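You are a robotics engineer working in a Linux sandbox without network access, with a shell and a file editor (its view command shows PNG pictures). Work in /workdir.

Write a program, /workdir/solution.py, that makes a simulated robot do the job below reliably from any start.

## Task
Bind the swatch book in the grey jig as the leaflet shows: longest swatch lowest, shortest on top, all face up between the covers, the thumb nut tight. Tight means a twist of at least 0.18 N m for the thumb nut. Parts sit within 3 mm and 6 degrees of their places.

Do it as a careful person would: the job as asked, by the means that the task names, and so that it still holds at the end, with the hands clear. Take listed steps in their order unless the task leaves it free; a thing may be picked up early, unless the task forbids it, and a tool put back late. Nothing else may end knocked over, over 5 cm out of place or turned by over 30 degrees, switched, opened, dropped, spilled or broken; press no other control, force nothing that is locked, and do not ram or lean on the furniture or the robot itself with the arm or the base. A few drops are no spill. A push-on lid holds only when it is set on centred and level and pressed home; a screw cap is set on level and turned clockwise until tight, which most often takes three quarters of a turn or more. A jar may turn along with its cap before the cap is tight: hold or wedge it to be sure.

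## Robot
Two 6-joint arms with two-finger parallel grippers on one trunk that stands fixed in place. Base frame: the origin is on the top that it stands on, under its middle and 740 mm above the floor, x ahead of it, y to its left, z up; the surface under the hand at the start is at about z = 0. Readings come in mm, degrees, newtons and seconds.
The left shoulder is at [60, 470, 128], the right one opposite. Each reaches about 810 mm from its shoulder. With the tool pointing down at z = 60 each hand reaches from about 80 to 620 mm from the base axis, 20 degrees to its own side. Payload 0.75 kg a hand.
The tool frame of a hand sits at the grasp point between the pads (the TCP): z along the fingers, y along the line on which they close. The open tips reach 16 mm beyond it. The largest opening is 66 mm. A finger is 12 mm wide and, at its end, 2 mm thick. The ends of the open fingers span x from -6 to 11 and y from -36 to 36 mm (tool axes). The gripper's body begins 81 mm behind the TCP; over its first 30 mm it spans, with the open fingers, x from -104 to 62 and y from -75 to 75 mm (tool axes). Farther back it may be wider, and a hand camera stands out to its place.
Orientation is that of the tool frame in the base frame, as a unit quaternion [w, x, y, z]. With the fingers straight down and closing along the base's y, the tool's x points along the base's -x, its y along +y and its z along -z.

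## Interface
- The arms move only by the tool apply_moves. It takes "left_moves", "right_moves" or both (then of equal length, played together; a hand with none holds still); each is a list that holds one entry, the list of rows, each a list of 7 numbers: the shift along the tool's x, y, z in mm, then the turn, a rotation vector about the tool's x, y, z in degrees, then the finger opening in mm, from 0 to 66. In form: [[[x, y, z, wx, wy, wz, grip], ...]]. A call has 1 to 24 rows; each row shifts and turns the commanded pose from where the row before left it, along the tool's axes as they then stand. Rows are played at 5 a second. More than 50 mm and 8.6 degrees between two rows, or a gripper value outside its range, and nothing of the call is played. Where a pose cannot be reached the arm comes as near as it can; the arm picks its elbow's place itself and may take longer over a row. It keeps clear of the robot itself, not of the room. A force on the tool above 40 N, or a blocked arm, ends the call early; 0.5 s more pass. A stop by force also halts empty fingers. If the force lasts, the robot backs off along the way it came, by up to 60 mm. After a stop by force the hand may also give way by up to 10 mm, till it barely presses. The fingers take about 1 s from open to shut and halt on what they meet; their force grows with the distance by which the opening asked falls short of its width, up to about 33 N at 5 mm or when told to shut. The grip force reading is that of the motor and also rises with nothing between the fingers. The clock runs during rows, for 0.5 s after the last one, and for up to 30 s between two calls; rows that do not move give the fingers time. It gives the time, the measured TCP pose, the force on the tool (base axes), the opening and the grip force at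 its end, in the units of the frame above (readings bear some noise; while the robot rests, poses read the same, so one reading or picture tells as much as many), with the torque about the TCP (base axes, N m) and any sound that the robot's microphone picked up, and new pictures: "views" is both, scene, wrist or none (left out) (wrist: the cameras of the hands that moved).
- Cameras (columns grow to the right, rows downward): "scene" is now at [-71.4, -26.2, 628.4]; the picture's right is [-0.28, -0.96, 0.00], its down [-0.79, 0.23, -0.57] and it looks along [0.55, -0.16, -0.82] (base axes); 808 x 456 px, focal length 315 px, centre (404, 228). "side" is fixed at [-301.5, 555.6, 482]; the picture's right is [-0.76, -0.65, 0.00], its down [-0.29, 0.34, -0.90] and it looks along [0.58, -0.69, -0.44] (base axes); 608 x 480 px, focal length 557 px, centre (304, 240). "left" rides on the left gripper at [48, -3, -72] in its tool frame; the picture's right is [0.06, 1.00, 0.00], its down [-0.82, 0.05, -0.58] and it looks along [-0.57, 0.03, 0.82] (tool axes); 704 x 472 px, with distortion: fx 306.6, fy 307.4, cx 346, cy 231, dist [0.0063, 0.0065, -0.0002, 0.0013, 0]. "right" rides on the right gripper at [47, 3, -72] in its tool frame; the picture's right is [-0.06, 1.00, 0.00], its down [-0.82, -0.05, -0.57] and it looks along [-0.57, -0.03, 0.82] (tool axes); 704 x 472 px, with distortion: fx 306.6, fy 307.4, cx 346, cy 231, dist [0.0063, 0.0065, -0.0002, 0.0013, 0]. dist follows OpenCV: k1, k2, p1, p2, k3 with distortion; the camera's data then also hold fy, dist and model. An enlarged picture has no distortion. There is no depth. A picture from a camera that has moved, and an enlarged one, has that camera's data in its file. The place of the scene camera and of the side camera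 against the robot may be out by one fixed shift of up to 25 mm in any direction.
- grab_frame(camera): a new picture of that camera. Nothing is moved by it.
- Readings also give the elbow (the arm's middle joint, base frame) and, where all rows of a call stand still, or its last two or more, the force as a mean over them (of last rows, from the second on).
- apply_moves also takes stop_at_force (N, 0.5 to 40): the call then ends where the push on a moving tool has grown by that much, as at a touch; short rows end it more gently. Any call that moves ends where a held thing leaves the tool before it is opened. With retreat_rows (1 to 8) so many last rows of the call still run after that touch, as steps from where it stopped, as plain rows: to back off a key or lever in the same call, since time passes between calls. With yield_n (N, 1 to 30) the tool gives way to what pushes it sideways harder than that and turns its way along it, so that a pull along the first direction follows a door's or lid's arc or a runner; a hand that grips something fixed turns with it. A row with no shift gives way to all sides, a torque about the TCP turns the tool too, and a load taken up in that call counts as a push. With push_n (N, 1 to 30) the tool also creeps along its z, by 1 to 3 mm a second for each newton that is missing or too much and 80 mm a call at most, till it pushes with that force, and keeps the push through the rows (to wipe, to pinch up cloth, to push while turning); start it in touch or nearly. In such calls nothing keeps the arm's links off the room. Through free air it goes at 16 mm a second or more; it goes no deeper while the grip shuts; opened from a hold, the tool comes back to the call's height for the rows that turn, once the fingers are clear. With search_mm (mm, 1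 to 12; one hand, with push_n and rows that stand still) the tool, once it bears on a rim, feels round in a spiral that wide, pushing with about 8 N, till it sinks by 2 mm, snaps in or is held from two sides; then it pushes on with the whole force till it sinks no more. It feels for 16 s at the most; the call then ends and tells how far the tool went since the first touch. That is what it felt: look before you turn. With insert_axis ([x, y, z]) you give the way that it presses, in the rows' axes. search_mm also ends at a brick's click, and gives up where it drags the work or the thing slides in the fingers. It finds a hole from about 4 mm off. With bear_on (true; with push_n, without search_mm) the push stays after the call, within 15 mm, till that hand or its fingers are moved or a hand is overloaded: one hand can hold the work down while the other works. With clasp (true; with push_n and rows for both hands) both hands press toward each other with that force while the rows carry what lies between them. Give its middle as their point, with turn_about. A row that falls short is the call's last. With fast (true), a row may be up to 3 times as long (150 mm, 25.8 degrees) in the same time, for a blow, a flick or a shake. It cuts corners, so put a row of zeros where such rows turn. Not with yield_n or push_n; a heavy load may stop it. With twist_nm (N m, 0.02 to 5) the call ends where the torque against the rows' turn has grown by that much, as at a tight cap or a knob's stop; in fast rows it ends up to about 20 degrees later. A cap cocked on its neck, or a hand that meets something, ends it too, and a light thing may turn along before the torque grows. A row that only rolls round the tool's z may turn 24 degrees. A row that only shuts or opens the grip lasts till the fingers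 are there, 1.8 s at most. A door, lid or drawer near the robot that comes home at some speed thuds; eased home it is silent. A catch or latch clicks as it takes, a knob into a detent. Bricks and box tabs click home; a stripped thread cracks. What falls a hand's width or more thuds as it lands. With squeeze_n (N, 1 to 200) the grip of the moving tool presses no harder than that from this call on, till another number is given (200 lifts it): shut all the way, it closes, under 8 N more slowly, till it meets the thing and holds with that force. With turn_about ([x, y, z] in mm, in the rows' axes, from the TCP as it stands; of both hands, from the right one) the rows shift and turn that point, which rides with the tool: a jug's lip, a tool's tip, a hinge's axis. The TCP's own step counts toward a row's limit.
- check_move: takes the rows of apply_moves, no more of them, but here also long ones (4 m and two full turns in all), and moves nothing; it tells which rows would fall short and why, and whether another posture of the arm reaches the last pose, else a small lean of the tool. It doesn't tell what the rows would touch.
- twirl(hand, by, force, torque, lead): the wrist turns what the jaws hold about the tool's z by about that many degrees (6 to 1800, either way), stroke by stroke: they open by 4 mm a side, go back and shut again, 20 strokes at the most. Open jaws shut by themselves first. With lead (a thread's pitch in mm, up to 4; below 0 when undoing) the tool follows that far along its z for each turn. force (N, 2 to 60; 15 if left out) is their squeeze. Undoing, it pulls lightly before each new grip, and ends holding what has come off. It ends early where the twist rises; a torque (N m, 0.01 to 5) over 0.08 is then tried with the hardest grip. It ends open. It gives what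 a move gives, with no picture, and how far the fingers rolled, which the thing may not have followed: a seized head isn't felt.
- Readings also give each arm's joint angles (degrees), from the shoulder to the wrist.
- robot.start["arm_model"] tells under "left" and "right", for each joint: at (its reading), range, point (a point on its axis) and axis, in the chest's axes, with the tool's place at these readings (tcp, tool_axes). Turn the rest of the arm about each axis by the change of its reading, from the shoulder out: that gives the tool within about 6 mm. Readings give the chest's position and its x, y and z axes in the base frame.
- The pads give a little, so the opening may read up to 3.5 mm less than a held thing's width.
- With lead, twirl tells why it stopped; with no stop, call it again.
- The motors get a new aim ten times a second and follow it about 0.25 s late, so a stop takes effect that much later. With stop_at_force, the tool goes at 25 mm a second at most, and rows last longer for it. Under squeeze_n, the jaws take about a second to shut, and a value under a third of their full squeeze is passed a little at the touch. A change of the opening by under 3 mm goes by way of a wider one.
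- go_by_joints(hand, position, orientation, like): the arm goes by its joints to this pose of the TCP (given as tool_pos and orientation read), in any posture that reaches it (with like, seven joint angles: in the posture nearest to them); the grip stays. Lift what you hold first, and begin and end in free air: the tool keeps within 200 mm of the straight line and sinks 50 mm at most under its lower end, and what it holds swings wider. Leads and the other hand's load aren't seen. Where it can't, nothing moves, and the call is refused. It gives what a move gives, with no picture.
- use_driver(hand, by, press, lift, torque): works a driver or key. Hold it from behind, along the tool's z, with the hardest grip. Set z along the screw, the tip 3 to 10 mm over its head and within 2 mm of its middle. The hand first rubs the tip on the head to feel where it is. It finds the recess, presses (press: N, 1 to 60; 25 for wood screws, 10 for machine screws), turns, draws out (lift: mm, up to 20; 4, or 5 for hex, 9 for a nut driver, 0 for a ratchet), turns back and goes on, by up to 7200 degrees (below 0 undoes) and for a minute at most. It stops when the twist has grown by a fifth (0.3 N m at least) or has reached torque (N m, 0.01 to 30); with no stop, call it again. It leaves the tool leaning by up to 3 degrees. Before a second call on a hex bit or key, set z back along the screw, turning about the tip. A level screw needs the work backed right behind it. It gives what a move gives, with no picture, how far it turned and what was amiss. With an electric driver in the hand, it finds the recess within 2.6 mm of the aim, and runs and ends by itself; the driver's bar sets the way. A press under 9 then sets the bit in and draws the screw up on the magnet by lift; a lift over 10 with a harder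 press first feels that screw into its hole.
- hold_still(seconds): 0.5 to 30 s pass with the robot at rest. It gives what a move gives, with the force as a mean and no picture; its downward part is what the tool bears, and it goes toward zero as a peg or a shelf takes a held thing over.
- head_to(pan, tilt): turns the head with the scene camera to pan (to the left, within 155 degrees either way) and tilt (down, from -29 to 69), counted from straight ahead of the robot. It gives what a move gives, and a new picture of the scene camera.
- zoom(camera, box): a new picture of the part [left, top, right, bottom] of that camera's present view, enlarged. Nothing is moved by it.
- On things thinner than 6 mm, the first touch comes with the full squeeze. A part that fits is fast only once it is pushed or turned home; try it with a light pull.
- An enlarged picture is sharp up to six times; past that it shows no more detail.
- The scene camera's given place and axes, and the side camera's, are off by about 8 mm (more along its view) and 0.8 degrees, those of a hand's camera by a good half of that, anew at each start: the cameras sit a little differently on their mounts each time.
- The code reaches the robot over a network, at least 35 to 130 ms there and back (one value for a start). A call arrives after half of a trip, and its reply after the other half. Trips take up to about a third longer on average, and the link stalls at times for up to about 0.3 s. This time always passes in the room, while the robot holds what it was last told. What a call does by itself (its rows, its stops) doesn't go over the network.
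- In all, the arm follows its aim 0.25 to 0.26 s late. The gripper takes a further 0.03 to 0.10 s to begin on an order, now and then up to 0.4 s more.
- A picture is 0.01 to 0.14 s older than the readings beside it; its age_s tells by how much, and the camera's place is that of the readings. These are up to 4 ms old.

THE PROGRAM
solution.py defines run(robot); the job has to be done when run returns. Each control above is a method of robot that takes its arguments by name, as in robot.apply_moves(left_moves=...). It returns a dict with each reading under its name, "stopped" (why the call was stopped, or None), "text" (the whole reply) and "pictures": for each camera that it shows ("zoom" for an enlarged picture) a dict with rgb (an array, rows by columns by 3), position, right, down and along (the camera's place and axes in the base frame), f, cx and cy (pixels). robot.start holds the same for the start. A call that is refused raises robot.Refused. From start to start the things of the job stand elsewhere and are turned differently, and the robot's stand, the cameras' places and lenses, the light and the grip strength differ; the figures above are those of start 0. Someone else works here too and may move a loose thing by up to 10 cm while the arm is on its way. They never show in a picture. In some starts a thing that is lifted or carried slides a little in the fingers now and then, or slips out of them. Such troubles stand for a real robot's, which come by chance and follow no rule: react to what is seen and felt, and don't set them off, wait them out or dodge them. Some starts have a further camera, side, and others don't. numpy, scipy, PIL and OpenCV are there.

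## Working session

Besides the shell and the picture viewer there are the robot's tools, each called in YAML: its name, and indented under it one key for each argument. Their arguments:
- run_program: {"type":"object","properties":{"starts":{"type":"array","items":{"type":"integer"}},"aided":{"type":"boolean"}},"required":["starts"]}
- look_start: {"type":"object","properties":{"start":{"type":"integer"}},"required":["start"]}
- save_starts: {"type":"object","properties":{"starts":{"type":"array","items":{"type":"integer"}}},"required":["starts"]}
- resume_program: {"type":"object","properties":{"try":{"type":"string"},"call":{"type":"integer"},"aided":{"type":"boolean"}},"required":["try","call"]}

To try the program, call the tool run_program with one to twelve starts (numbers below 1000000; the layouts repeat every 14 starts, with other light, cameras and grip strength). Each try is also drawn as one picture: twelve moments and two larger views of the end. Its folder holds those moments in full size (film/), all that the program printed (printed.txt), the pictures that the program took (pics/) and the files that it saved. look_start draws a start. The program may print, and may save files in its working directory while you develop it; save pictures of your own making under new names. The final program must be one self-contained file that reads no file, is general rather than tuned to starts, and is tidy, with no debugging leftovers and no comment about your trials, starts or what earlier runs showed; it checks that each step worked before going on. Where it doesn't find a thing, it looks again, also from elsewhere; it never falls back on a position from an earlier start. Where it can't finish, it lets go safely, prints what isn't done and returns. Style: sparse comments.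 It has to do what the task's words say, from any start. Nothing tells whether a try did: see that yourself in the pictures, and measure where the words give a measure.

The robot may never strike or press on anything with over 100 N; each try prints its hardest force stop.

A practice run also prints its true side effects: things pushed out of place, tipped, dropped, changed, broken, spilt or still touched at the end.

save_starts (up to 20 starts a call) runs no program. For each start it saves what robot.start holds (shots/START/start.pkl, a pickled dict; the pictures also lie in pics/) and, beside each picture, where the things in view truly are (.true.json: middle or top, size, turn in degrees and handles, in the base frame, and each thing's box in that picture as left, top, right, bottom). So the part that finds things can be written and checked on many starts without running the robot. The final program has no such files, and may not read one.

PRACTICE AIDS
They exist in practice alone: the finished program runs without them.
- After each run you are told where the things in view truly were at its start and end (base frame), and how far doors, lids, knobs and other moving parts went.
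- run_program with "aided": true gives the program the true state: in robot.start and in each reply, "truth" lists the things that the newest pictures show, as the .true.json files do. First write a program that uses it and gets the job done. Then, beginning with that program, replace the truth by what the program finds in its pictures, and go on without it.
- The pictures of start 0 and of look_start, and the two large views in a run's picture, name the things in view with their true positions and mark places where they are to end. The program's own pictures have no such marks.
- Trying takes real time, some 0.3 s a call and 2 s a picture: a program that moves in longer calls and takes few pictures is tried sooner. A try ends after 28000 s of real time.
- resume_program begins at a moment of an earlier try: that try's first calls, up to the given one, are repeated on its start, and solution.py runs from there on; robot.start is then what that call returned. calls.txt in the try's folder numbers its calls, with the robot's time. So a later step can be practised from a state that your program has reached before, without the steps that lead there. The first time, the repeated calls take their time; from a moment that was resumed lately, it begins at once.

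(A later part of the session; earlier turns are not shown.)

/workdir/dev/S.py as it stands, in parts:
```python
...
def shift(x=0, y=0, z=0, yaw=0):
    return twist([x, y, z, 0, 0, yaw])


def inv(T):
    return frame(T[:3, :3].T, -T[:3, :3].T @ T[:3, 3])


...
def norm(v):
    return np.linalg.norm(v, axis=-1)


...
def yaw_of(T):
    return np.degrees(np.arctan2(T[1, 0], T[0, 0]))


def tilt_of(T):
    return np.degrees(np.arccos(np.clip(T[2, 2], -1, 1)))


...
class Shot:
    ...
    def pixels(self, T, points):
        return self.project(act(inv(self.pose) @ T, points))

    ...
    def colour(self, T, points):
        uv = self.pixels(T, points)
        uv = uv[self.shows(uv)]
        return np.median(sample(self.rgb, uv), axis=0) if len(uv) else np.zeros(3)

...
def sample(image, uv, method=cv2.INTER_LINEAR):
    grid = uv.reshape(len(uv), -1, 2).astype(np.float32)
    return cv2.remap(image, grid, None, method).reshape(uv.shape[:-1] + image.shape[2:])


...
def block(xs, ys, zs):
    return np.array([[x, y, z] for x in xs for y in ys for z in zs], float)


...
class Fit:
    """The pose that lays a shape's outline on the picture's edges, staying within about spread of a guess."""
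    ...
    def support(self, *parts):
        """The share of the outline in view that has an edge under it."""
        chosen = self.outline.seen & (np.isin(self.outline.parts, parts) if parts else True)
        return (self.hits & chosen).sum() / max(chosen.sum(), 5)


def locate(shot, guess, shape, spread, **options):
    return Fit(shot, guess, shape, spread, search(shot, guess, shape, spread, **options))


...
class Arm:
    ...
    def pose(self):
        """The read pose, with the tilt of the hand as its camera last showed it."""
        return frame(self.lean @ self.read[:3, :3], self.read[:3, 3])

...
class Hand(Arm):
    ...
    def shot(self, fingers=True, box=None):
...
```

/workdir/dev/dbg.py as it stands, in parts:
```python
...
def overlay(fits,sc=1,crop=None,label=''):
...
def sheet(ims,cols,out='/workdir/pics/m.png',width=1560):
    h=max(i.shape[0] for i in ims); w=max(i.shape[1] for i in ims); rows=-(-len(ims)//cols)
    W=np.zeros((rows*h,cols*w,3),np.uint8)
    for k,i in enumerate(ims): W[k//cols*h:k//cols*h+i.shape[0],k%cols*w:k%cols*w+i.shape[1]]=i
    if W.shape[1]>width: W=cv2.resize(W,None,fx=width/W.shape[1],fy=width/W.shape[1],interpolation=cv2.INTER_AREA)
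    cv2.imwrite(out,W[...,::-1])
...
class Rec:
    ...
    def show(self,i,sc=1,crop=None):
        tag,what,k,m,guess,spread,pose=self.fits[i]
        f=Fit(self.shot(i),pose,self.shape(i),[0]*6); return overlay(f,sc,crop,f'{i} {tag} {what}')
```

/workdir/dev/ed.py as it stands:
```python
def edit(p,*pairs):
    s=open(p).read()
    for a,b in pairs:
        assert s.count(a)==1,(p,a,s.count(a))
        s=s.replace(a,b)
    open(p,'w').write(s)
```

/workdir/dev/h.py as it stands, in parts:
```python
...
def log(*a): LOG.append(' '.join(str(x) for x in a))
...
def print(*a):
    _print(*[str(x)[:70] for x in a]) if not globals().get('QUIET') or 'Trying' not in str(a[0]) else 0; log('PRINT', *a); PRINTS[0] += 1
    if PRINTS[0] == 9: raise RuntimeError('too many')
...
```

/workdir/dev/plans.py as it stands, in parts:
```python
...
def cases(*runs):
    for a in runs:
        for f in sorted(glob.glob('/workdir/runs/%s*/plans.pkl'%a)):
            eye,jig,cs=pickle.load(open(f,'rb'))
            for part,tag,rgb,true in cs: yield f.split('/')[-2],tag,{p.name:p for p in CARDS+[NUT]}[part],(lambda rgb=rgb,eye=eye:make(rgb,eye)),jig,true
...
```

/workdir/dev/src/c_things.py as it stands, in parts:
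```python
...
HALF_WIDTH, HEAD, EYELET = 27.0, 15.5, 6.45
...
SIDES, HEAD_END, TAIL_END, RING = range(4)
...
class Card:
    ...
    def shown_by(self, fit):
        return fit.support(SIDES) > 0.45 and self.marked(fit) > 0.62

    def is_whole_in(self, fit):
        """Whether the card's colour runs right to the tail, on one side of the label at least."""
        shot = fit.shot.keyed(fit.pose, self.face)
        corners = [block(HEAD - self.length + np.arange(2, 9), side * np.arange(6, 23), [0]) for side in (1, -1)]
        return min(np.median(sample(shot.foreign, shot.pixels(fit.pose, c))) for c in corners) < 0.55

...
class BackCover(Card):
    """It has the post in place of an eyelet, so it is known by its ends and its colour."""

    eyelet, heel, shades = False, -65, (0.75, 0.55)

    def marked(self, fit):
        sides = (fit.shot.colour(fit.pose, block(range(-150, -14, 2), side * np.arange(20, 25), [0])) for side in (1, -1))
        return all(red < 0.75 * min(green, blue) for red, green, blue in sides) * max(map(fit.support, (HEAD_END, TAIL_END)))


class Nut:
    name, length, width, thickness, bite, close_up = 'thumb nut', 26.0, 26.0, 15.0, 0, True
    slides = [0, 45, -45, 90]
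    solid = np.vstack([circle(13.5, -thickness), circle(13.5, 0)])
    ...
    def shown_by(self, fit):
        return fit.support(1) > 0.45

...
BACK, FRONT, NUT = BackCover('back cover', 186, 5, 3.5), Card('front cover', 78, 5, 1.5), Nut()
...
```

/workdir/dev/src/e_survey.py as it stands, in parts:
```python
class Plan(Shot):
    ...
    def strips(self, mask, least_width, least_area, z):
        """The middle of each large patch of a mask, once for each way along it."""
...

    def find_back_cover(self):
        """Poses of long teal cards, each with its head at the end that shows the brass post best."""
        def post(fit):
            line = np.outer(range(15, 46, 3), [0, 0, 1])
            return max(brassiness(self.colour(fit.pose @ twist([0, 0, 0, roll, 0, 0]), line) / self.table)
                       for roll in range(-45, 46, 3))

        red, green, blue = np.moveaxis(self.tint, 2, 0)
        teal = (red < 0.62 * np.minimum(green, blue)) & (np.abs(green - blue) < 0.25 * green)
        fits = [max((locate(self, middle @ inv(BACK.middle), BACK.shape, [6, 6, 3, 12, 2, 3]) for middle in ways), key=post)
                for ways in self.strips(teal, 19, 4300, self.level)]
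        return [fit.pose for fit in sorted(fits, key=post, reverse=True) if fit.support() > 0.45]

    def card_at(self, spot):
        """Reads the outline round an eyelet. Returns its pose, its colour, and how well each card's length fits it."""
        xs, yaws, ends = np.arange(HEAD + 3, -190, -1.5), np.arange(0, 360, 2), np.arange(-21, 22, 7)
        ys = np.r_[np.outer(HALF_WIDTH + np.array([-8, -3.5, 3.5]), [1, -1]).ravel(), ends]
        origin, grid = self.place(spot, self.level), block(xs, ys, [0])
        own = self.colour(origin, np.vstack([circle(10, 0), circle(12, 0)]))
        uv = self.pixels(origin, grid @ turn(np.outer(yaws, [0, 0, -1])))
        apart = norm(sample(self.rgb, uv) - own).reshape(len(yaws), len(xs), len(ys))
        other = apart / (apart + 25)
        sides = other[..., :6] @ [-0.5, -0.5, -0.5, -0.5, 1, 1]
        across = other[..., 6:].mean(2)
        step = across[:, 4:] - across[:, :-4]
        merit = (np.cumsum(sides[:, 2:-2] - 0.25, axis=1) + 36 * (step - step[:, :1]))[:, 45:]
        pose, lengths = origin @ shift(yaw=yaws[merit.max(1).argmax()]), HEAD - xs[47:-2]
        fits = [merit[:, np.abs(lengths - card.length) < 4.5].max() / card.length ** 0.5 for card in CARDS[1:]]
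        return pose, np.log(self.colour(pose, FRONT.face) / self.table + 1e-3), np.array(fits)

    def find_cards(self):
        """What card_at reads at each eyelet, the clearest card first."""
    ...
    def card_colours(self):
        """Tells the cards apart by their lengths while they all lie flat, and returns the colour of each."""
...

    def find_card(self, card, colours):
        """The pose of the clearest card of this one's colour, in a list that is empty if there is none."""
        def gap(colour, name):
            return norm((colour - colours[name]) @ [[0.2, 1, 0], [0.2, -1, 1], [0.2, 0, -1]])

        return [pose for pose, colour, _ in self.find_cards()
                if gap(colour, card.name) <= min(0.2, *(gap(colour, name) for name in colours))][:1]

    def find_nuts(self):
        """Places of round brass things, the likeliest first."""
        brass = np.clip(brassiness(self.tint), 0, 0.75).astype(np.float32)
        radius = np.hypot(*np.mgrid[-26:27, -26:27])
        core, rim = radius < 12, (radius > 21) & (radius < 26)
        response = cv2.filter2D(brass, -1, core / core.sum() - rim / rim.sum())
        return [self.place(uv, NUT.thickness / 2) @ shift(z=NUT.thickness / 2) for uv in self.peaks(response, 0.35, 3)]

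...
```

View /workdir/pics/m.png

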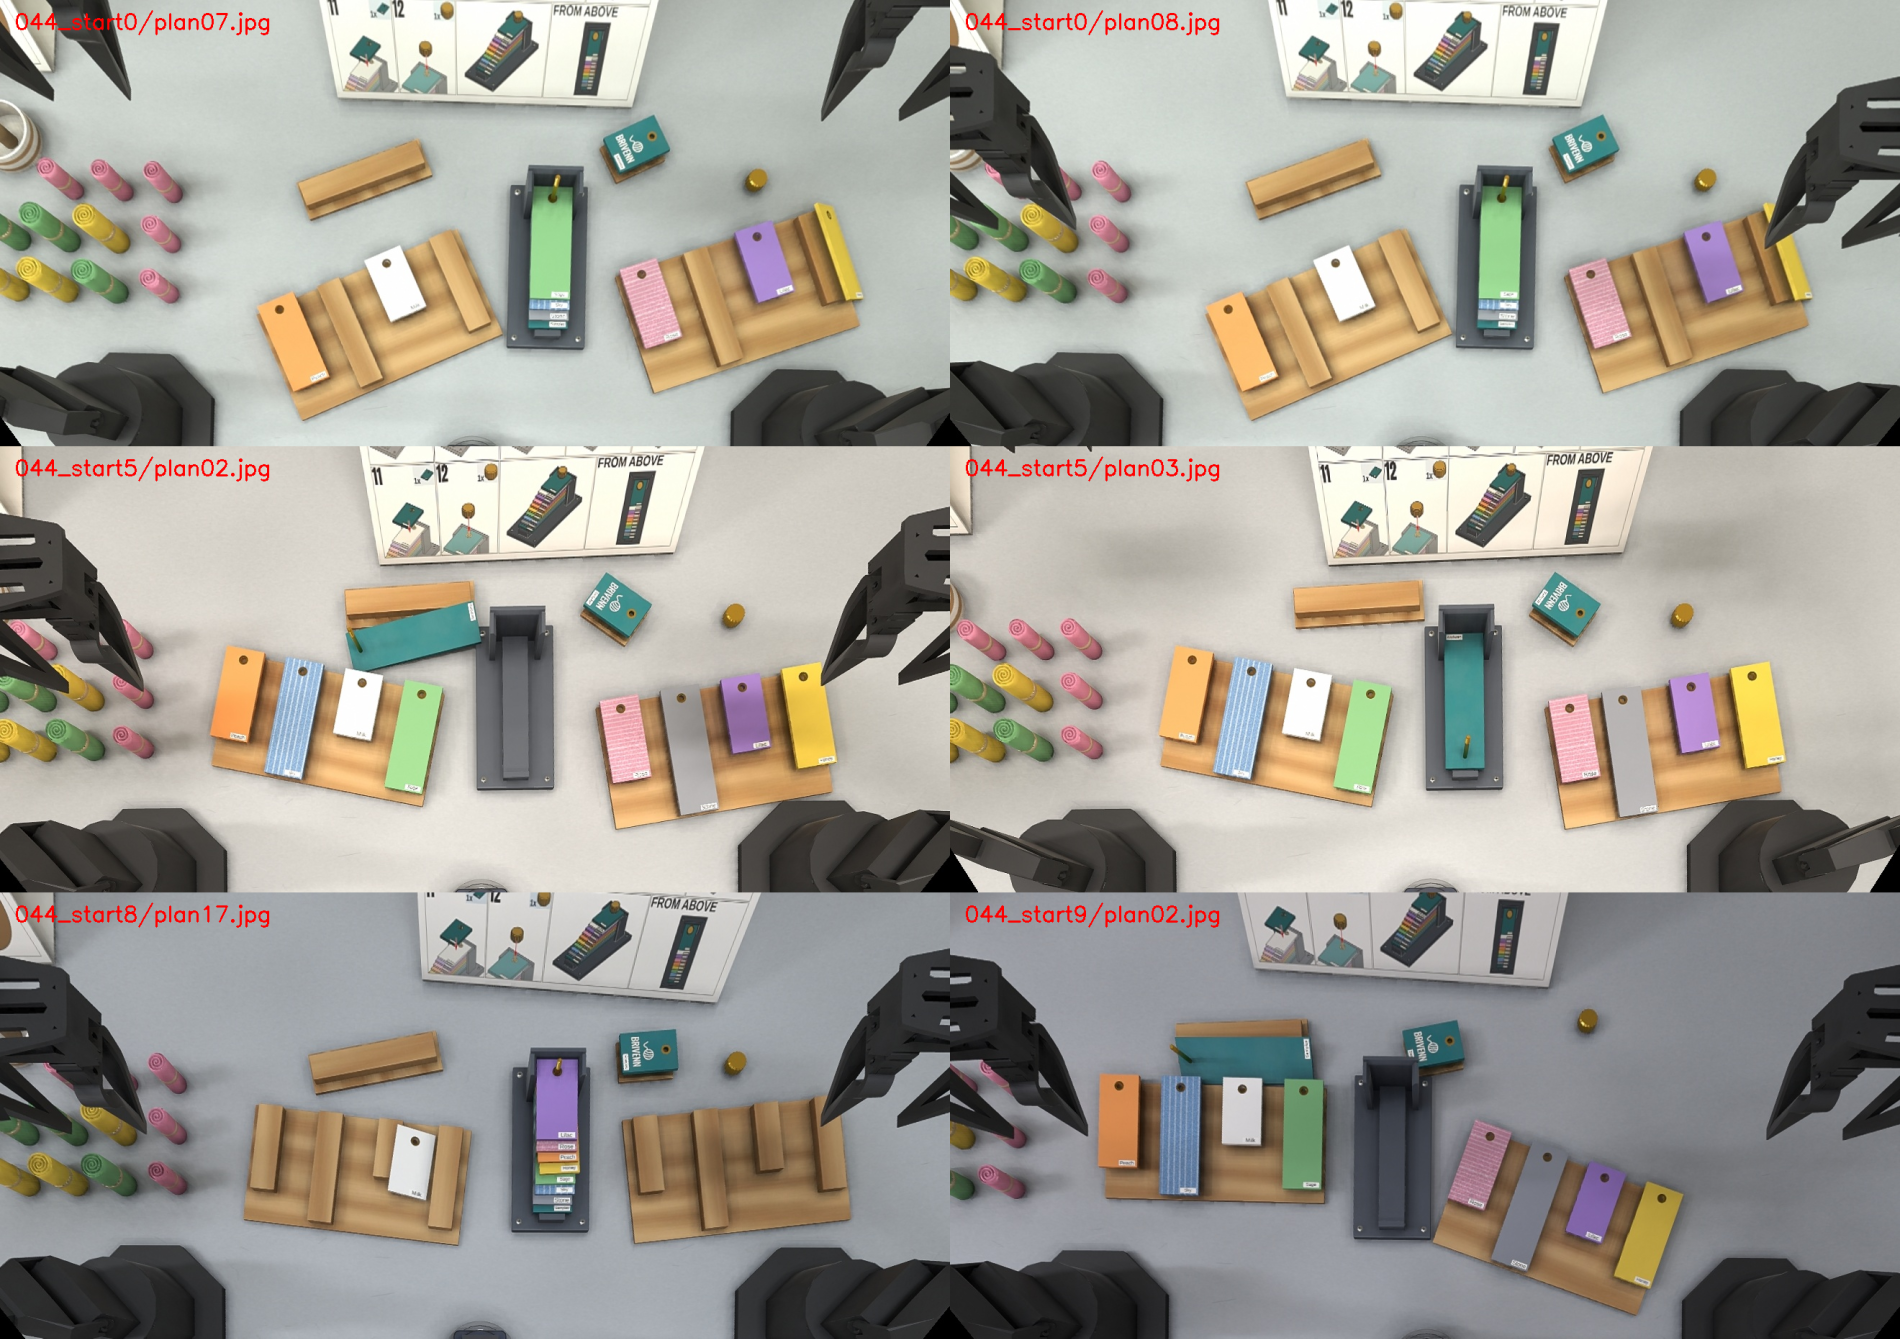

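```bash
cd /workdir/dev; python3 - <<'E'
from ed import edit
s=open('src/e_survey.py').read()
a=s.index("    def find_back_cover"); b=s.index("    def card_at")
s=s[:a]+'''    def find_patches(self, card, mask):
        """Poses that lay a card on the patches of a mask, first those that put its label on something pale."""
        fits = [locate(self, middle @ inv(card.middle), card.shape, [6, 6, 3, 12, 2, 3])
                for ways in self.strips(mask, 17, 23 * card.length, self.level) for middle in ways]
        return [fit.pose for fit in sorted(fits, key=card.labelled, reverse=True) if fit.support() > 0.45]

    def find_back_cover(self):
        red, green, blue = np.moveaxis(self.tint, 2, 0)
        return self.find_patches(BACK, (red < 0.62 * np.minimum(green, blue)) & (np.abs(green - blue) < 0.25 * green))

'''+s[b:]
a=s.index("    def find_card(self"); b=s.index("    def find_nuts")
s=s[:a]+'''    def find_card(self, card, colours):
        """Poses for the card of this one's colour. If it leans too far for its eyelet to show, its patch must do."""
        def gap(colour, name):
            return norm((colour - colours[name]) @ [[0.2, 1, 0], [0.2, -1, 1], [0.2, 0, -1]])

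        poses = [pose for pose, colour, _ in self.find_cards()
                 if gap(colour, card.name) <= min(0.2, *(gap(colour, name) for name in colours))]
        return poses[:1] or self.find_patches(card, gap(np.log(self.tint + 1e-3), card.name) < 0.15)

'''+s[b:]
open('src/e_survey.py','w').write(s)
edit('src/c_things.py',
('''    def is_whole_in(self, fit):
''','''    def labelled(self, fit):
        """How much paler than the card the label's place is."""
        label = block(HEAD - self.length + np.arange(4, 11), range(-22, 3), [0])
        uv = fit.shot.pixels(fit.pose, label)
        return np.percentile(sample(fit.shot.rgb, uv).min(1), 70) / (fit.shot.colour(fit.pose, self.face).min() + 10)

    def is_whole_in(self, fit):
'''))
E
python3 build.py; python3 plans.py 043 044; cat > t53.py <<'E'
from plans import *
for run,tag,part,mk,jig,true in cases('037','038','039','041','043','044'):
    if part is not BACK: continue
    p=mk(); red, green, blue = np.moveaxis(p.tint, 2, 0); mask=(red < 0.62 * np.minimum(green, blue)) & (np.abs(green - blue) < 0.25 * green)
    fits=[locate(p, middle @ inv(BACK.middle), BACK.shape, [6, 6, 3, 12, 2, 3]) for ways in p.strips(mask, 17, 23*186, p.level) for middle in ways]
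    fits.sort(key=BACK.labelled,reverse=True)
    print(run,tag,true[0][2:] if true else '',[(round(yaw_of(f.pose)-90),round(float(BACK.labelled(f)),1),round(float(f.support()),2)) for f in fits])
E
timeout 570 python3 t53.py
```

```text
[4, 4, 7, 5, 7, 12, 14, 4, 11, 3]
037_start14 first  [(21, 3.0, 0.99), (-159, 0.9, 0.98)]
037_start15 first  [(-26, 3.1, 0.91), (-206, 0.8, 0.92)]
037_start16 first  [(0, 2.7, 0.94), (-181, 0.9, 0.92)]
037_start19 first  [(4, 3.1, 0.98), (-177, 0.9, 0.94)]
037_start20 first  [(-3, 3.2, 0.95), (-183, 0.9, 0.95)]
037_start21 first  [(-3, 2.9, 0.94), (-183, 0.9, 0.94)]
037_start22 first  [(12, 3.0, 0.99), (-169, 0.9, 0.94)]
037_start23 first  [(2, 3.0, 0.94), (-178, 0.8, 0.94)]
037_start24 first  [(3, 3.4, 0.96), (-178, 0.8, 0.98)]
037_start25 first  [(8, 3.5, 0.94), (-172, 0.9, 0.94)]
037_start26 first  [(23, 0.9, 0.83), (-161, 0.9, 0.99)]
037_start27 first  [(0, 3.2, 0.91), (-180, 0.8, 0.91)]
038_start102 first  [(5, 3.2, 0.94), (-176, 0.8, 0.94)]
038_start113 first  [(-25, 3.5, 0.93), (-204, 0.8, 0.91)]
038_start124 first  [(18, 3.0, 0.99), (-162, 0.8, 0.97)]
038_start135 first  [(3, 3.3, 0.97), (-177, 0.8, 0.95)]
038_start146 first  [(-4, 3.6, 0.94), (-184, 0.8, 0.96)]
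038_start157 first  [(1, 3.1, 0.98), (-180, 0.9, 0.94)]
038_start168 first  [(21, 3.4, 1.0), (-160, 0.8, 0.96)]
038_start179 first  [(9, 3.0, 0.95), (-172, 0.9, 0.94)]
038_start190 first  [(12, 3.2, 0.98), (-169, 0.9, 0.94)]
038_start201 first  [(5, 3.1, 0.97), (-176, 0.9, 0.93)]
038_start212 first  [(0, 2.5, 0.93), (-181, 0.8, 0.9)]
038_start223 first  [(3, 3.4, 0.97), (-178, 0.8, 0.96)]
039_start0 first  [(19, 3.1, 1.0), (-161, 0.9, 0.99)]
039_start0 2 (-8.0, 0) [(-8, 2.7, 0.98), (-190, 0.9, 0.99)]
039_start1 first  [(-25, 3.3, 0.91), (-205, 0.8, 0.91)]
039_start1 2 (-56.0, 3) [(-56, 3.0, 0.9), (-236, 0.8, 0.88)]
039_start12 first  [(18, 3.1, 0.99), (-162, 0.8, 0.98)]
039_start12 2 (-51.0, 0) [(-52, 2.9, 0.9), (-232, 0.8, 0.96)]
039_start13 first  [(2, 3.4, 0.93), (-178, 0.8, 0.95)]
039_start13 2 (6.0, 18) [(7, 3.2, 0.85), (-177, 0.9, 0.79)]
039_start13 3 (10.0, 4) [(14, 3.4, 0.62), (-169, 0.8, 0.6)]
039_start146 first  [(-4, 3.5, 0.93), (-184, 0.8, 0.95)]
039_start146 2 (-16.0, 4) [(-16, 3.3, 0.91), (-196, 0.8, 0.93)]
039_start3 first  [(2, 2.8, 0.99), (-180, 0.9, 0.94)]
039_start3 2 (-29.0, 17) [(-204, 0.9, 0.72), (-25, 0.5, 0.51)]
039_start4 first  [(5, 3.0, 0.98), (-176, 0.8, 0.94)]
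039_start4 2 (-70.0, 11) [(-70, 2.5, 0.9), (-250, 0.8, 0.88)]
039_start5 first  [(5, 2.8, 0.96), (-176, 0.9, 0.99)]
039_start5 2 (6.0, 15) [(7, 2.5, 0.96), (-173, 0.9, 0.99)]
039_start6 first  [(-4, 3.4, 0.94), (-184, 0.8, 0.94)]
039_start6 2 (-46.0, 4) [(-47, 2.9, 0.82), (-226, 0.9, 0.94)]
039_start7 first  [(-2, 2.8, 0.94), (-183, 0.9, 0.93)]
039_start7 2 (-1.0, 0) [(-1, 2.8, 0.94), (-182, 0.9, 0.93)]
039_start8 first  [(11, 3.6, 0.94), (-169, 0.8, 0.96)]
039_start8 2 (11.0, 0) [(12, 3.5, 0.99), (-169, 0.9, 0.96)]
039_start9 first  [(2, 3.4, 0.93), (-178, 0.8, 0.94)]
039_start9 2 (-82.0, 16) [(-81, 0.9, 0.61), (-263, 0.8, 0.59)]
039_start9 3 (-82.0, 16) [(-83, 0.9, 0.58), (-262, 0.8, 0.6)]
041_start7 first  [(-2, 2.8, 0.94), (-183, 0.9, 0.93)]
041_start7 2 (0.0, 0) [(1, 2.8, 0.93), (-180, 0.9, 0.93)]
041_start7 3 (1.0, 0) [(0, 2.8, 0.93), (-180, 0.9, 0.93)]
041_start9 first  [(3, 3.4, 0.93), (-178, 0.8, 0.96)]
041_start9 2 (-84.0, 16) [(-85, 0.9, 0.61), (-265, 0.8, 0.61)]
043_start1 first  [(-25, 3.5, 0.91), (-205, 0.8, 0.92)]
043_start1 2 (-17.0, 3) [(-18, 3.8, 0.87), (-198, 0.8, 0.88)]
043_start13 first  [(3, 3.3, 0.91), (-178, 0.8, 0.93)]
043_start13 2 (2.0, 24) [(2, 3.4, 0.98), (-179, 0.8, 0.93)]
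043_start3 first  [(2, 2.8, 0.99), (-179, 0.9, 0.98)]
043_start3 2 (0.0, 20) [(0, 2.6, 0.91), (-180, 0.9, 0.92)]
043_start3 3 (-51.0, 2) [(-51, 2.6, 0.9), (-231, 0.9, 0.91)]
043_start7 first  [(-2, 2.8, 0.94), (-183, 0.9, 0.93)]
043_start7 2 (-2.0, 19) [(-3, 3.0, 0.91), (-183, 0.9, 0.91)]
044_start0 first  [(19, 3.0, 1.0), (-161, 0.9, 0.99)]
044_start0 2 (23.0, 0) [(25, 0.9, 0.83), (-158, 0.9, 0.98)]
044_start2 first  [(-1, 2.5, 0.92), (-181, 0.8, 0.93)]
044_start2 2 (-1.0, 19) [(-2, 2.7, 0.94), (-182, 0.8, 0.93)]
044_start4 first  [(5, 2.9, 0.98), (-176, 0.8, 0.94)]
044_start4 2 (3.0, 5) [(4, 2.8, 0.96), (-176, 0.8, 0.95)]
044_start5 first  [(4, 2.8, 0.95), (-176, 0.9, 0.99)]
044_start5 2 (11.0, 8) [(16, 2.6, 0.85), (-168, 0.9, 0.87)]
044_start8 first  [(12, 3.4, 0.99), (-169, 0.8, 0.96)]
044_start8 2 (16.0, 0) [(17, 3.3, 0.99), (-163, 0.9, 0.96)]
044_start9 first  [(2, 3.3, 0.93), (-178, 0.8, 0.94)]
044_start9 2 (1.0, 22) [(0, 3.2, 0.63), (-179, 1.1, 0.7)]
044_start9 3 (0.0, 23) [(-2, 3.4, 0.73), (-182, 0.8, 0.71)]
```

```bash
cd /workdir/dev; python3 - <<'E'
from ed import edit
edit('src/c_things.py',
('''        """How much paler than the card the label's place is."""
        label = block(HEAD - self.length + np.arange(4, 11), range(-22, 3), [0])
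        uv = fit.shot.pixels(fit.pose, label)
        return np.percentile(sample(fit.shot.rgb, uv).min(1), 70) / (fit.shot.colour(fit.pose, self.face).min() + 10)
''','''        """How much paler the tail is on the label's side than on the other."""
        tail = block(HEAD - self.length + np.arange(0, 22), [*range(-19, -3), *range(9, 25)], [0])
        pale = np.log(sample(fit.shot.rgb, fit.shot.pixels(fit.pose, tail)).min(1) + 10).reshape(-1, 2, 16)
        return np.convolve(np.median(pale, axis=2) @ [1, -1], np.ones(4) / 4).max()
'''))
E
python3 build.py; cat > t53.py <<'E'
from plans import *
ims=[]; good=[]; bad=[]
for run,tag,part,mk,jig,true in cases('037','038','039','041','043','044'):
    if part is not BACK: continue
    p=mk(); red, green, blue = np.moveaxis(p.tint, 2, 0); mask=(red < 0.62 * np.minimum(green, blue)) & (np.abs(green - blue) < 0.25 * green)
    fits=[locate(p, middle @ inv(BACK.middle), BACK.shape, [6, 6, 3, 12, 2, 3]) for ways in p.strips(mask, 17, 23*186, p.level) for middle in ways]
    fits.sort(key=BACK.labelled,reverse=True); a,b=[float(BACK.labelled(f)) for f in fits[:2]]
    if a-b<0.4 or fits[0].support()<0.84 or (true and abs(yaw_of(fits[0].pose)-90-true[0][2])>20):
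        print(run,tag,true[0][2:] if true else '',[(round(yaw_of(f.pose)-90),round(float(BACK.labelled(f)),2),round(float(f.support()),2)) for f in fits])
        c=p.pixels(fits[0].pose@BACK.middle,[0,0,0]).astype(int); ims.append(overlay(fits[0],2,(c[0]-120,max(c[1]-120,0),c[0]+120,c[1]+120),run+' '+tag))
    else: good.append(a); bad.append(b)
print(len(good),min(good),max(bad)); sheet(ims,4,width=1900)
E
timeout 570 python3 t53.py
```

```text
037_start26 first  [(23, 0.75, 0.83), (-161, 0.51, 0.99)]
039_start13 3 (10.0, 4) [(14, 1.23, 0.62), (-169, 0.48, 0.6)]
039_start3 2 (-29.0, 17) [(-25, 0.88, 0.51), (-204, 0.08, 0.72)]
039_start6 2 (-46.0, 4) [(-47, 1.25, 0.82), (-226, 0.18, 0.94)]
039_start9 2 (-82.0, 16) [(-81, 0.06, 0.61), (-263, 0.05, 0.59)]
039_start9 3 (-82.0, 16) [(-262, 0.1, 0.6), (-83, 0.05, 0.58)]
041_start9 2 (-84.0, 16) [(-85, 0.09, 0.61), (-265, 0.05, 0.61)]
043_start3 first  [(2, 1.02, 0.99), (-179, 0.64, 0.98)]
043_start3 2 (0.0, 20) [(0, 1.0, 0.91), (-180, 0.73, 0.92)]
044_start0 2 (23.0, 0) [(25, 0.68, 0.83), (-158, 0.32, 0.98)]
044_start9 2 (1.0, 22) [(0, 1.21, 0.63), (-179, 0.59, 0.7)]
044_start9 3 (0.0, 23) [(-2, 1.22, 0.73), (-182, 0.41, 0.71)]
65 0.9417617321014404 0.6444321870803833
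```

View /workdir/pics/m.png

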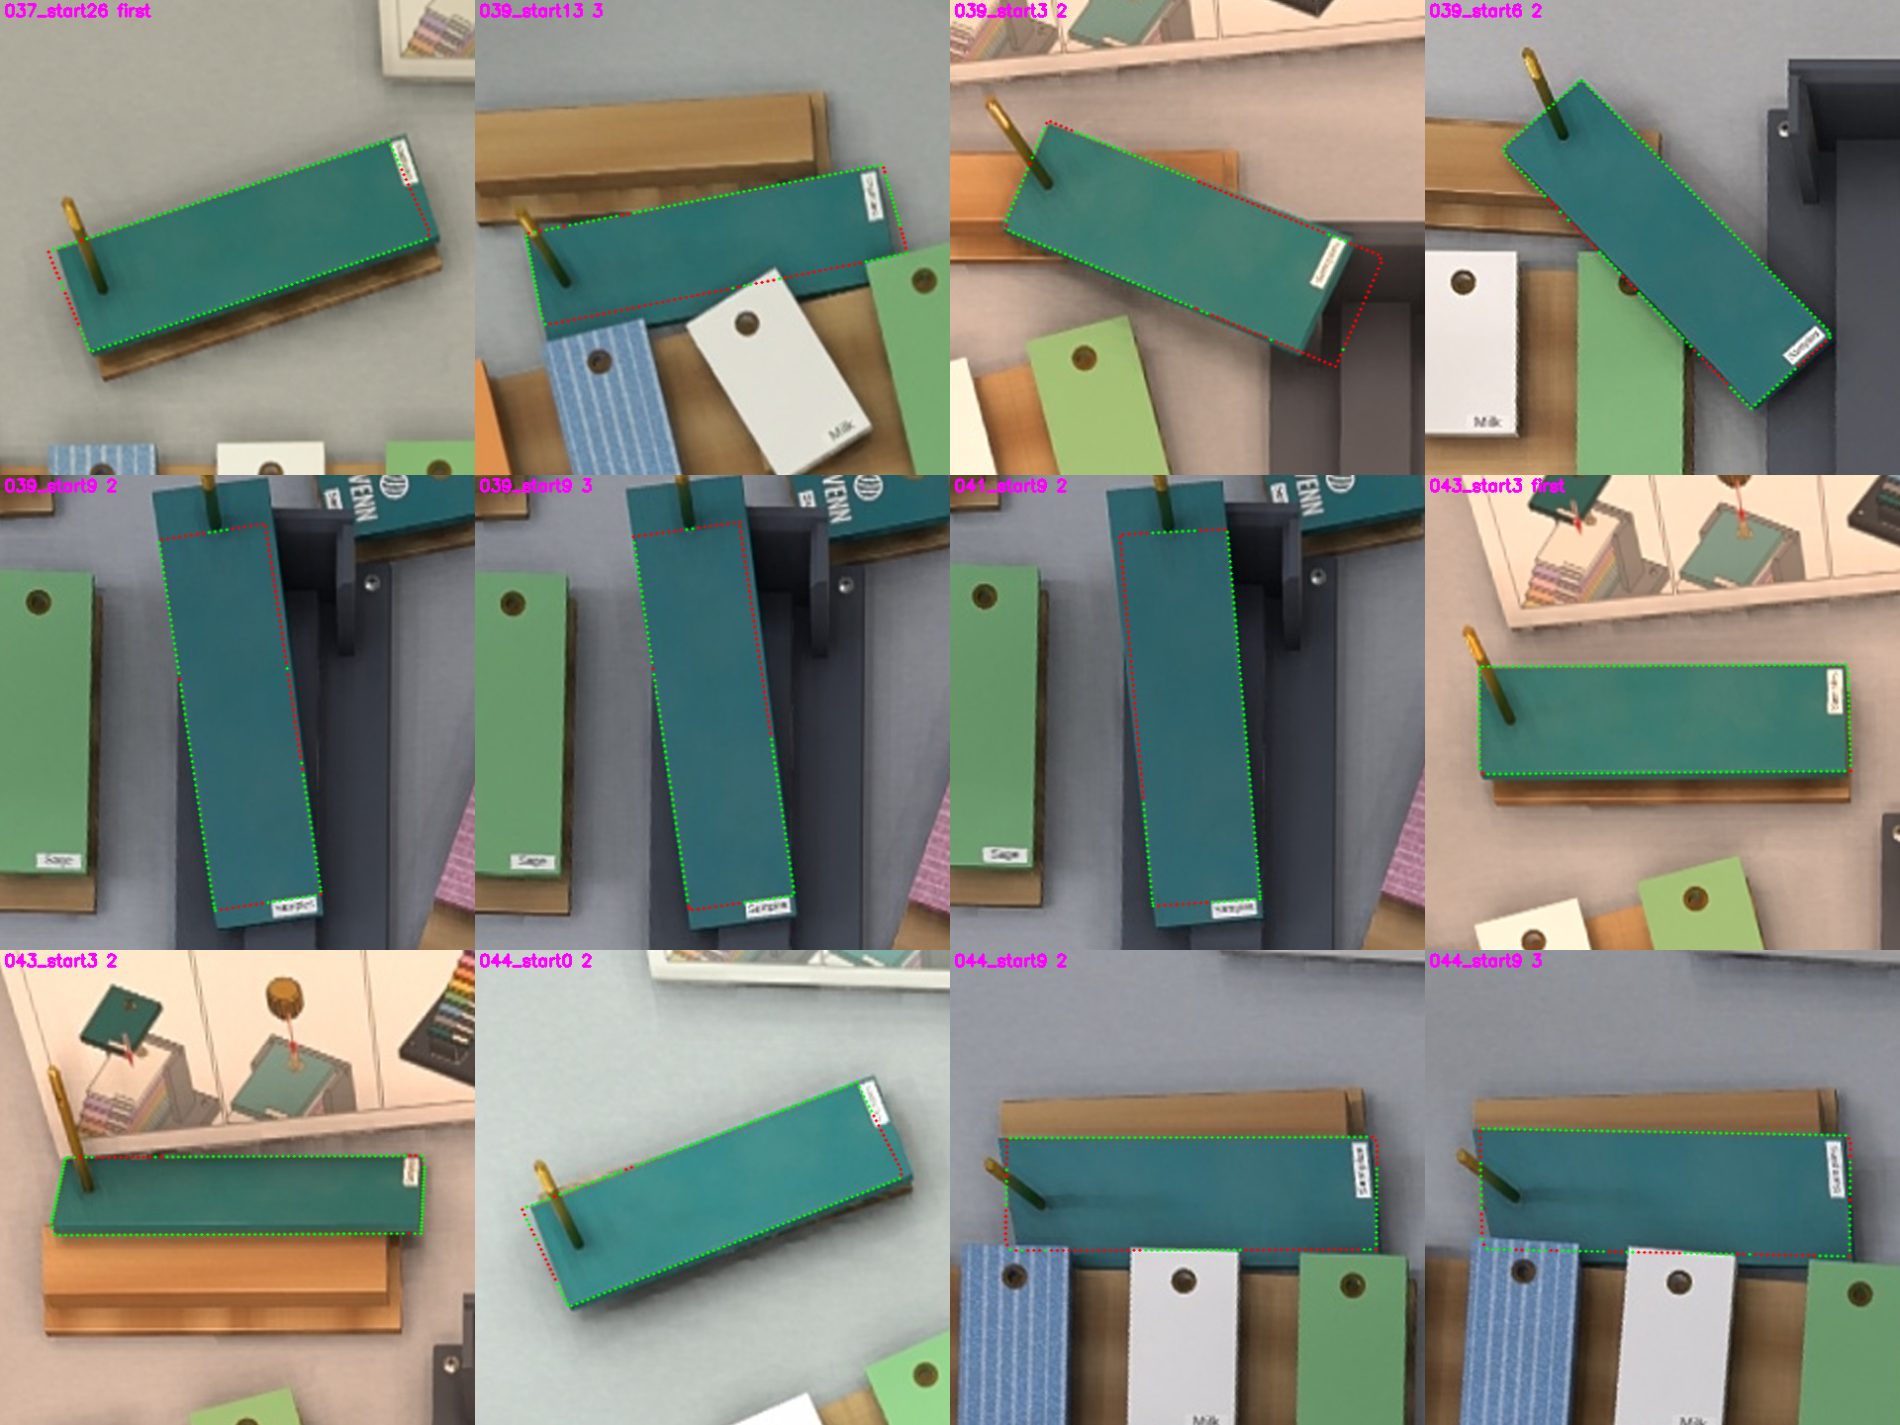

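```bash
cd /workdir/dev; python3 - <<'E'
from ed import edit
edit('src/c_things.py',
('''        tail = block(HEAD - self.length + np.arange(0, 22), [*range(-19, -3), *range(9, 25)], [0])
        pale = np.log(sample(fit.shot.rgb, fit.shot.pixels(fit.pose, tail)).min(1) + 10).reshape(-1, 2, 16)
        return np.convolve(np.median(pale, axis=2) @ [1, -1], np.ones(4) / 4).max()
''','''        tail = block(HEAD - self.length + np.arange(-12, 24), [*range(-19, -3), *range(8, 24)], [0])
        pale = np.log(sample(fit.shot.rgb, fit.shot.pixels(fit.pose, tail)).min(1) + 10).reshape(-1, 2, 16)
        return np.convolve(np.percentile(pale[:, 0], 70, axis=1) - pale[:, 1].max(1), np.ones(5) / 5).max()
'''))
E
python3 build.py; cat > t54.py <<'E'
from dbg import *
out=[]
for d in sorted(glob.glob('/workdir/runs/03[789]_*')+glob.glob('/workdir/runs/04[134]_*')):
    r=Rec(d.split('/')[-1])
    for i,f in enumerate(r.fits):
        if f[1]=='back cover' and 'look_for' in f[0]:
            fit=Fit(r.shot(i),f[6],BACK.shape,[0]*6)
            if BACK.shown_by(fit): out.append((round(float(BACK.labelled(fit)),2),d.split('/')[-1],i))
    del r
out.sort(); print(len(out),out[:12],out[-1])
E
timeout 570 python3 t54.py & timeout 570 python3 t53.py; wait
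```

```text
106 [(0.05, '039_start9', 25), (0.13, '037_start26', 21), (0.13, '044_start5', 40), (0.14, '038_start124', 21), (0.37, '044_start5', 25), (0.75, '037_start23', 17), (0.79, '044_start4', 17), (0.8, '039_start4', 17), (0.82, '037_start22', 15), (0.84, '038_start102', 17), (0.85, '037_start24', 17), (0.85, '037_start27', 17)] (1.87, '044_start9', 54)
037_start26 first  [(23, 1.14, 0.83), (-161, 0.34, 0.99)]
039_start13 2 (6.0, 18) [(7, 0.48, 0.85), (-177, 0.36, 0.79)]
039_start13 3 (10.0, 4) [(14, 0.55, 0.62), (-169, 0.21, 0.6)]
039_start3 2 (-29.0, 17) [(-25, 0.95, 0.51), (-204, 0.08, 0.72)]
039_start6 2 (-46.0, 4) [(-47, 1.23, 0.82), (-226, 0.12, 0.94)]
039_start9 2 (-82.0, 16) [(-81, 1.17, 0.61), (-263, 0.1, 0.59)]
039_start9 3 (-82.0, 16) [(-83, 1.19, 0.58), (-262, 0.11, 0.6)]
041_start9 2 (-84.0, 16) [(-85, 1.18, 0.61), (-265, 0.08, 0.61)]
044_start0 2 (23.0, 0) [(25, 1.19, 0.83), (-158, 0.12, 0.98)]
044_start9 2 (1.0, 22) [(0, 1.14, 0.63), (-179, 0.32, 0.7)]
044_start9 3 (0.0, 23) [(-2, 1.22, 0.73), (-182, 0.37, 0.71)]
66 0.9541630744934082 0.5712375164031982
```

```bash
cd /workdir/dev; python3 - <<'E'
from dbg import *
sheet([Rec(d).show(i) for d,i in (('039_start9',25),('037_start26',21),('038_start124',21),('044_start5',25))],2,width=1400)
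E
```

```text
(no output)
```

View /workdir/pics/m.png

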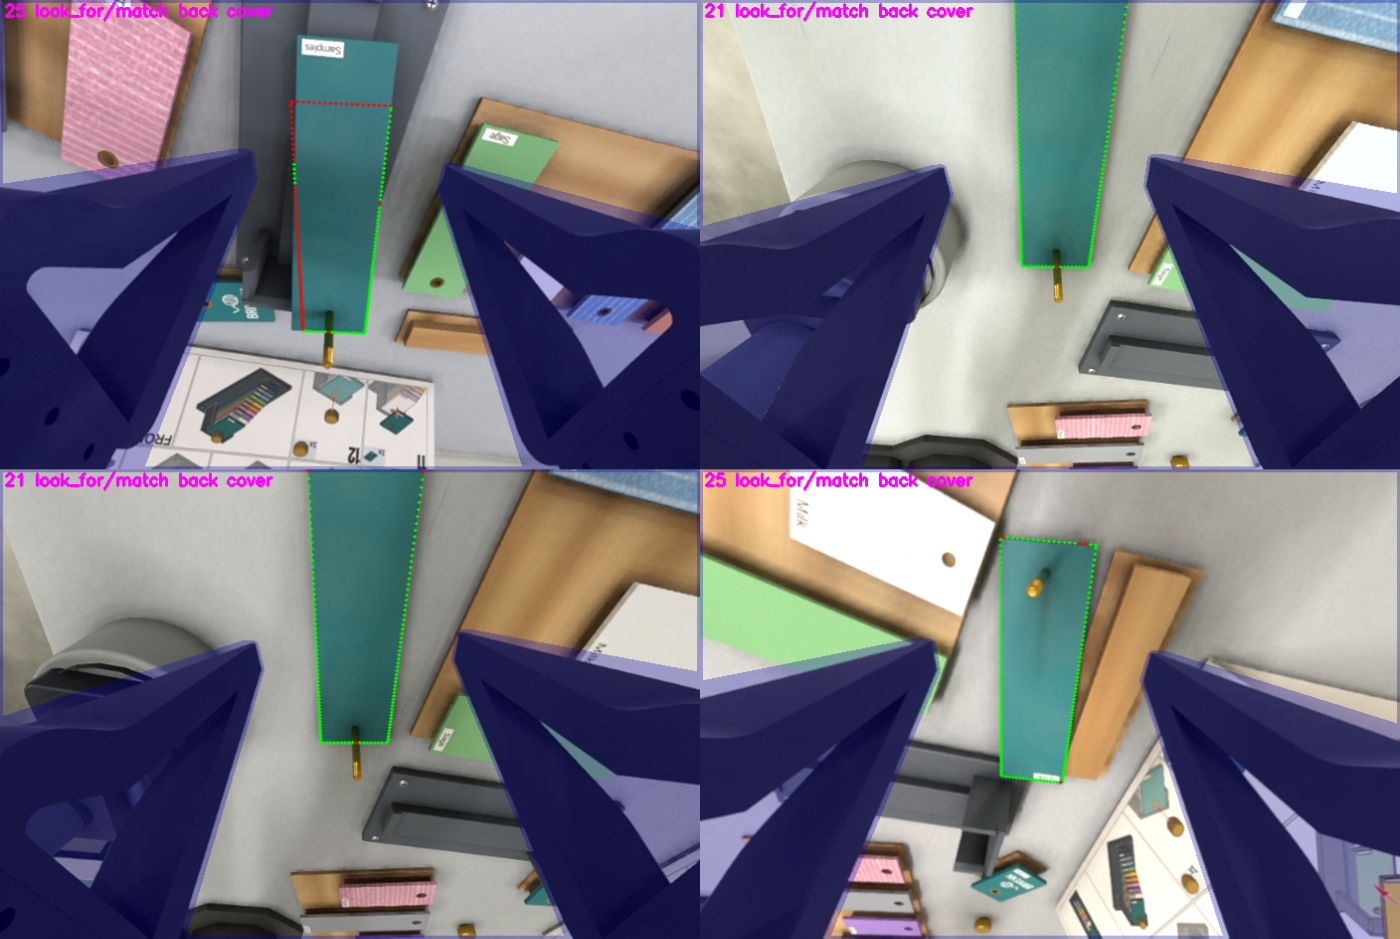

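```bash
cd /workdir/dev; python3 - <<'E'
from ed import edit
edit('src/c_things.py',
('''    def labelled(self, fit):
        """How much paler the tail is on the label's side than on the other."""
''','''    def labelled(self, shot, pose):
        """How much paler the tail is on the label's side than on the other."""
'''),
("sample(fit.shot.rgb, fit.shot.pixels(fit.pose, tail))","sample(shot.rgb, shot.pixels(pose, tail))"),
('''    """It has the post in place of an eyelet, so it is known by its ends and its colour."""
''','''    """It has the post in place of an eyelet, so it is known by its ends, its colour and its label."""
'''),
('''max(map(fit.support, (HEAD_END, TAIL_END)))
''','''max(map(fit.support, (HEAD_END, TAIL_END)))

    def is_whole_in(self, fit):
        turned = fit.pose @ self.middle @ shift(yaw=180) @ inv(self.middle)
        return super().is_whole_in(fit) and self.labelled(fit.shot, turned) < self.labelled(fit.shot, fit.pose) + 0.3
'''))
edit('src/e_survey.py',("        return [fit.pose for fit in sorted(fits, key=card.labelled, reverse=True) if fit.support() > 0.45]",
"        return sorted((fit.pose for fit in fits if fit.support() > 0.45), key=lambda pose: -card.labelled(self, pose))"))
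E
python3 build.py; cat > t54.py <<'E'
from dbg import *
out=[]
for d in sorted(glob.glob('/workdir/runs/03[789]_*')+glob.glob('/workdir/runs/04[134]_*')):
    r=Rec(d.split('/')[-1])
    for i,f in enumerate(r.fits):
        if f[1]=='back cover' and 'look_for' in f[0]:
            fit=Fit(r.shot(i),f[6],BACK.shape,[0]*6); t=fit.pose @ BACK.middle @ shift(yaw=180) @ inv(BACK.middle)
            a,b=float(BACK.labelled(fit.shot,fit.pose)),float(BACK.labelled(fit.shot,t))
            if BACK.shown_by(fit): out.append((round(a-b,2),round(a,2),round(b,2),d.split('/')[-1],i))
    del r
out.sort(); print(len(out),*out[:10],out[-1],sep='\n')
E
cat > t55.py <<'E'
from plans import *
col={}
for run,tag,part,mk,jig,true in cases('044_start0','044_start8'):
    if tag=='first': col=mk().card_colours(); continue
    if part in (BACK,NUT) : continue
    p=mk()
    def gap(colour, name): return norm((colour - col[name]) @ [[0.2, 1, 0], [0.2, -1, 1], [0.2, 0, -1]])
    f=lambda P:[tuple(np.round([*(q@part.middle)[:3,3],yaw_of(q)-90,tilt_of(q)]).astype(int).tolist()) for q in P]
    print(run,tag,part.name,true[0][1:] if true else None,f(p.find_card(part,col)),'patch',f(p.find_patches(part,gap(np.log(p.tint + 1e-3), part.name) < 0.15)))
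E
timeout 570 python3 t54.py & timeout 570 python3 t55.py; wait
```

```text
106
(-0.7, 0.37, 1.07, '044_start5', 25)
(-0.65, 0.13, 0.77, '044_start5', 40)
(-0.12, 0.05, 0.18, '039_start9', 25)
(-0.09, 1.18, 1.28, '044_start9', 76)
(-0.01, 1.05, 1.07, '044_start9', 84)
(-0.0, 1.19, 1.19, '044_start9', 68)
(0.17, 0.13, -0.04, '037_start26', 21)
(0.17, 0.14, -0.03, '038_start124', 21)
(0.17, 0.9, 0.73, '039_start13', 34)
(0.51, 1.69, 1.18, '044_start9', 33)
(1.69, 1.87, 0.18, '044_start9', 54)
044_start0 3 176 mm swatch ([256.0, -335.0, 18.0], -68.0, 0) [(246, -336, 20, -70, 0)] patch []
044_start0 4 164 mm swatch ([183.0, 199.0, 17.0], -65.0, 22) [(186, 202, 20, -68, 0)] patch [(188, 203, 18, -66, 25), (188, 203, 17, -246, 25)]
044_start0 5 152 mm swatch ([273.0, 15.0, 18.0], -70.0, 0) [(273, 16, 20, -72, 0)] patch [(277, 15, 16, -71, 2), (277, 15, 17, -251, 2)]
044_start0 6 140 mm swatch ([326.0, -509.0, 15.0], -70.0, 30) [] patch []
044_start0 7 140 mm swatch ([326.0, -509.0, 15.0], -70.0, 30) [] patch []
044_start8 3 176 mm swatch ([278.0, -336.0, 18.0], -88.0, 0) [(286, -341, 20, -90, 0)] patch [(304, -19, 21, -90, 15)]
044_start8 4 164 mm swatch ([266.0, 217.0, 18.0], -97.0, 0) [(276, 210, 20, -98, 0)] patch [(279, 211, 16, -97, 5), (278, 211, 17, 84, 5)]
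044_start8 5 140 mm swatch ([300.0, -482.0, 18.0], -88.0, 0) [(309, -487, 24, -267, 6), (277, -493, 17, -86, 6)] patch [(309, -487, 24, -267, 6), (277, -493, 17, -86, 6)]
044_start8 6 140 mm swatch ([300.0, -482.0, 18.0], -88.0, 0) [(308, -488, 20, -90, 0)] patch [(308, -491, 19, -89, 4), (308, -490, 21, -269, 5)]
044_start8 7 128 mm swatch ([297.0, 335.0, 12.0], -96.0, 22) [(304, 313, 20, -84, 0)] patch [(306, 328, 15, -97, 26), (315, 322, 23, 83, 27)]
044_start8 8 116 mm swatch ([279.0, -231.0, 18.0], -78.0, 0) [(288, -236, 20, -80, 0)] patch [(290, -238, 18, -79, 4), (290, -238, 19, -259, 4)]
044_start8 9 104 mm swatch ([321.0, -426.0, 17.0], -84.0, 21) [(328, -437, 20, -78, 0)] patch [(329, -434, 19, -84, 21), (331, -433, 19, -265, 21)]
044_start8 10 92 mm swatch ([276.0, 99.0, 14.0], -99.0, 14) [(282, 90, 20, -100, 0)] patch [(287, 90, 15, 82, 14), (629, -355, 24, 68, 2), (286, 90, 16, -99, 15), (626, -354, 24, -112, 3)]
044_start8 11 92 mm swatch ([276.0, 99.0, 14.0], -99.0, 14) [(283, 91, 20, -100, 0)] patch [(613, 650, 24, -58, 21), (288, 91, 15, 81, 13), (586, -339, 17, 70, 7), (287, 91, 15, -99, 15), (610, 647, 21, -238, 39)]
```

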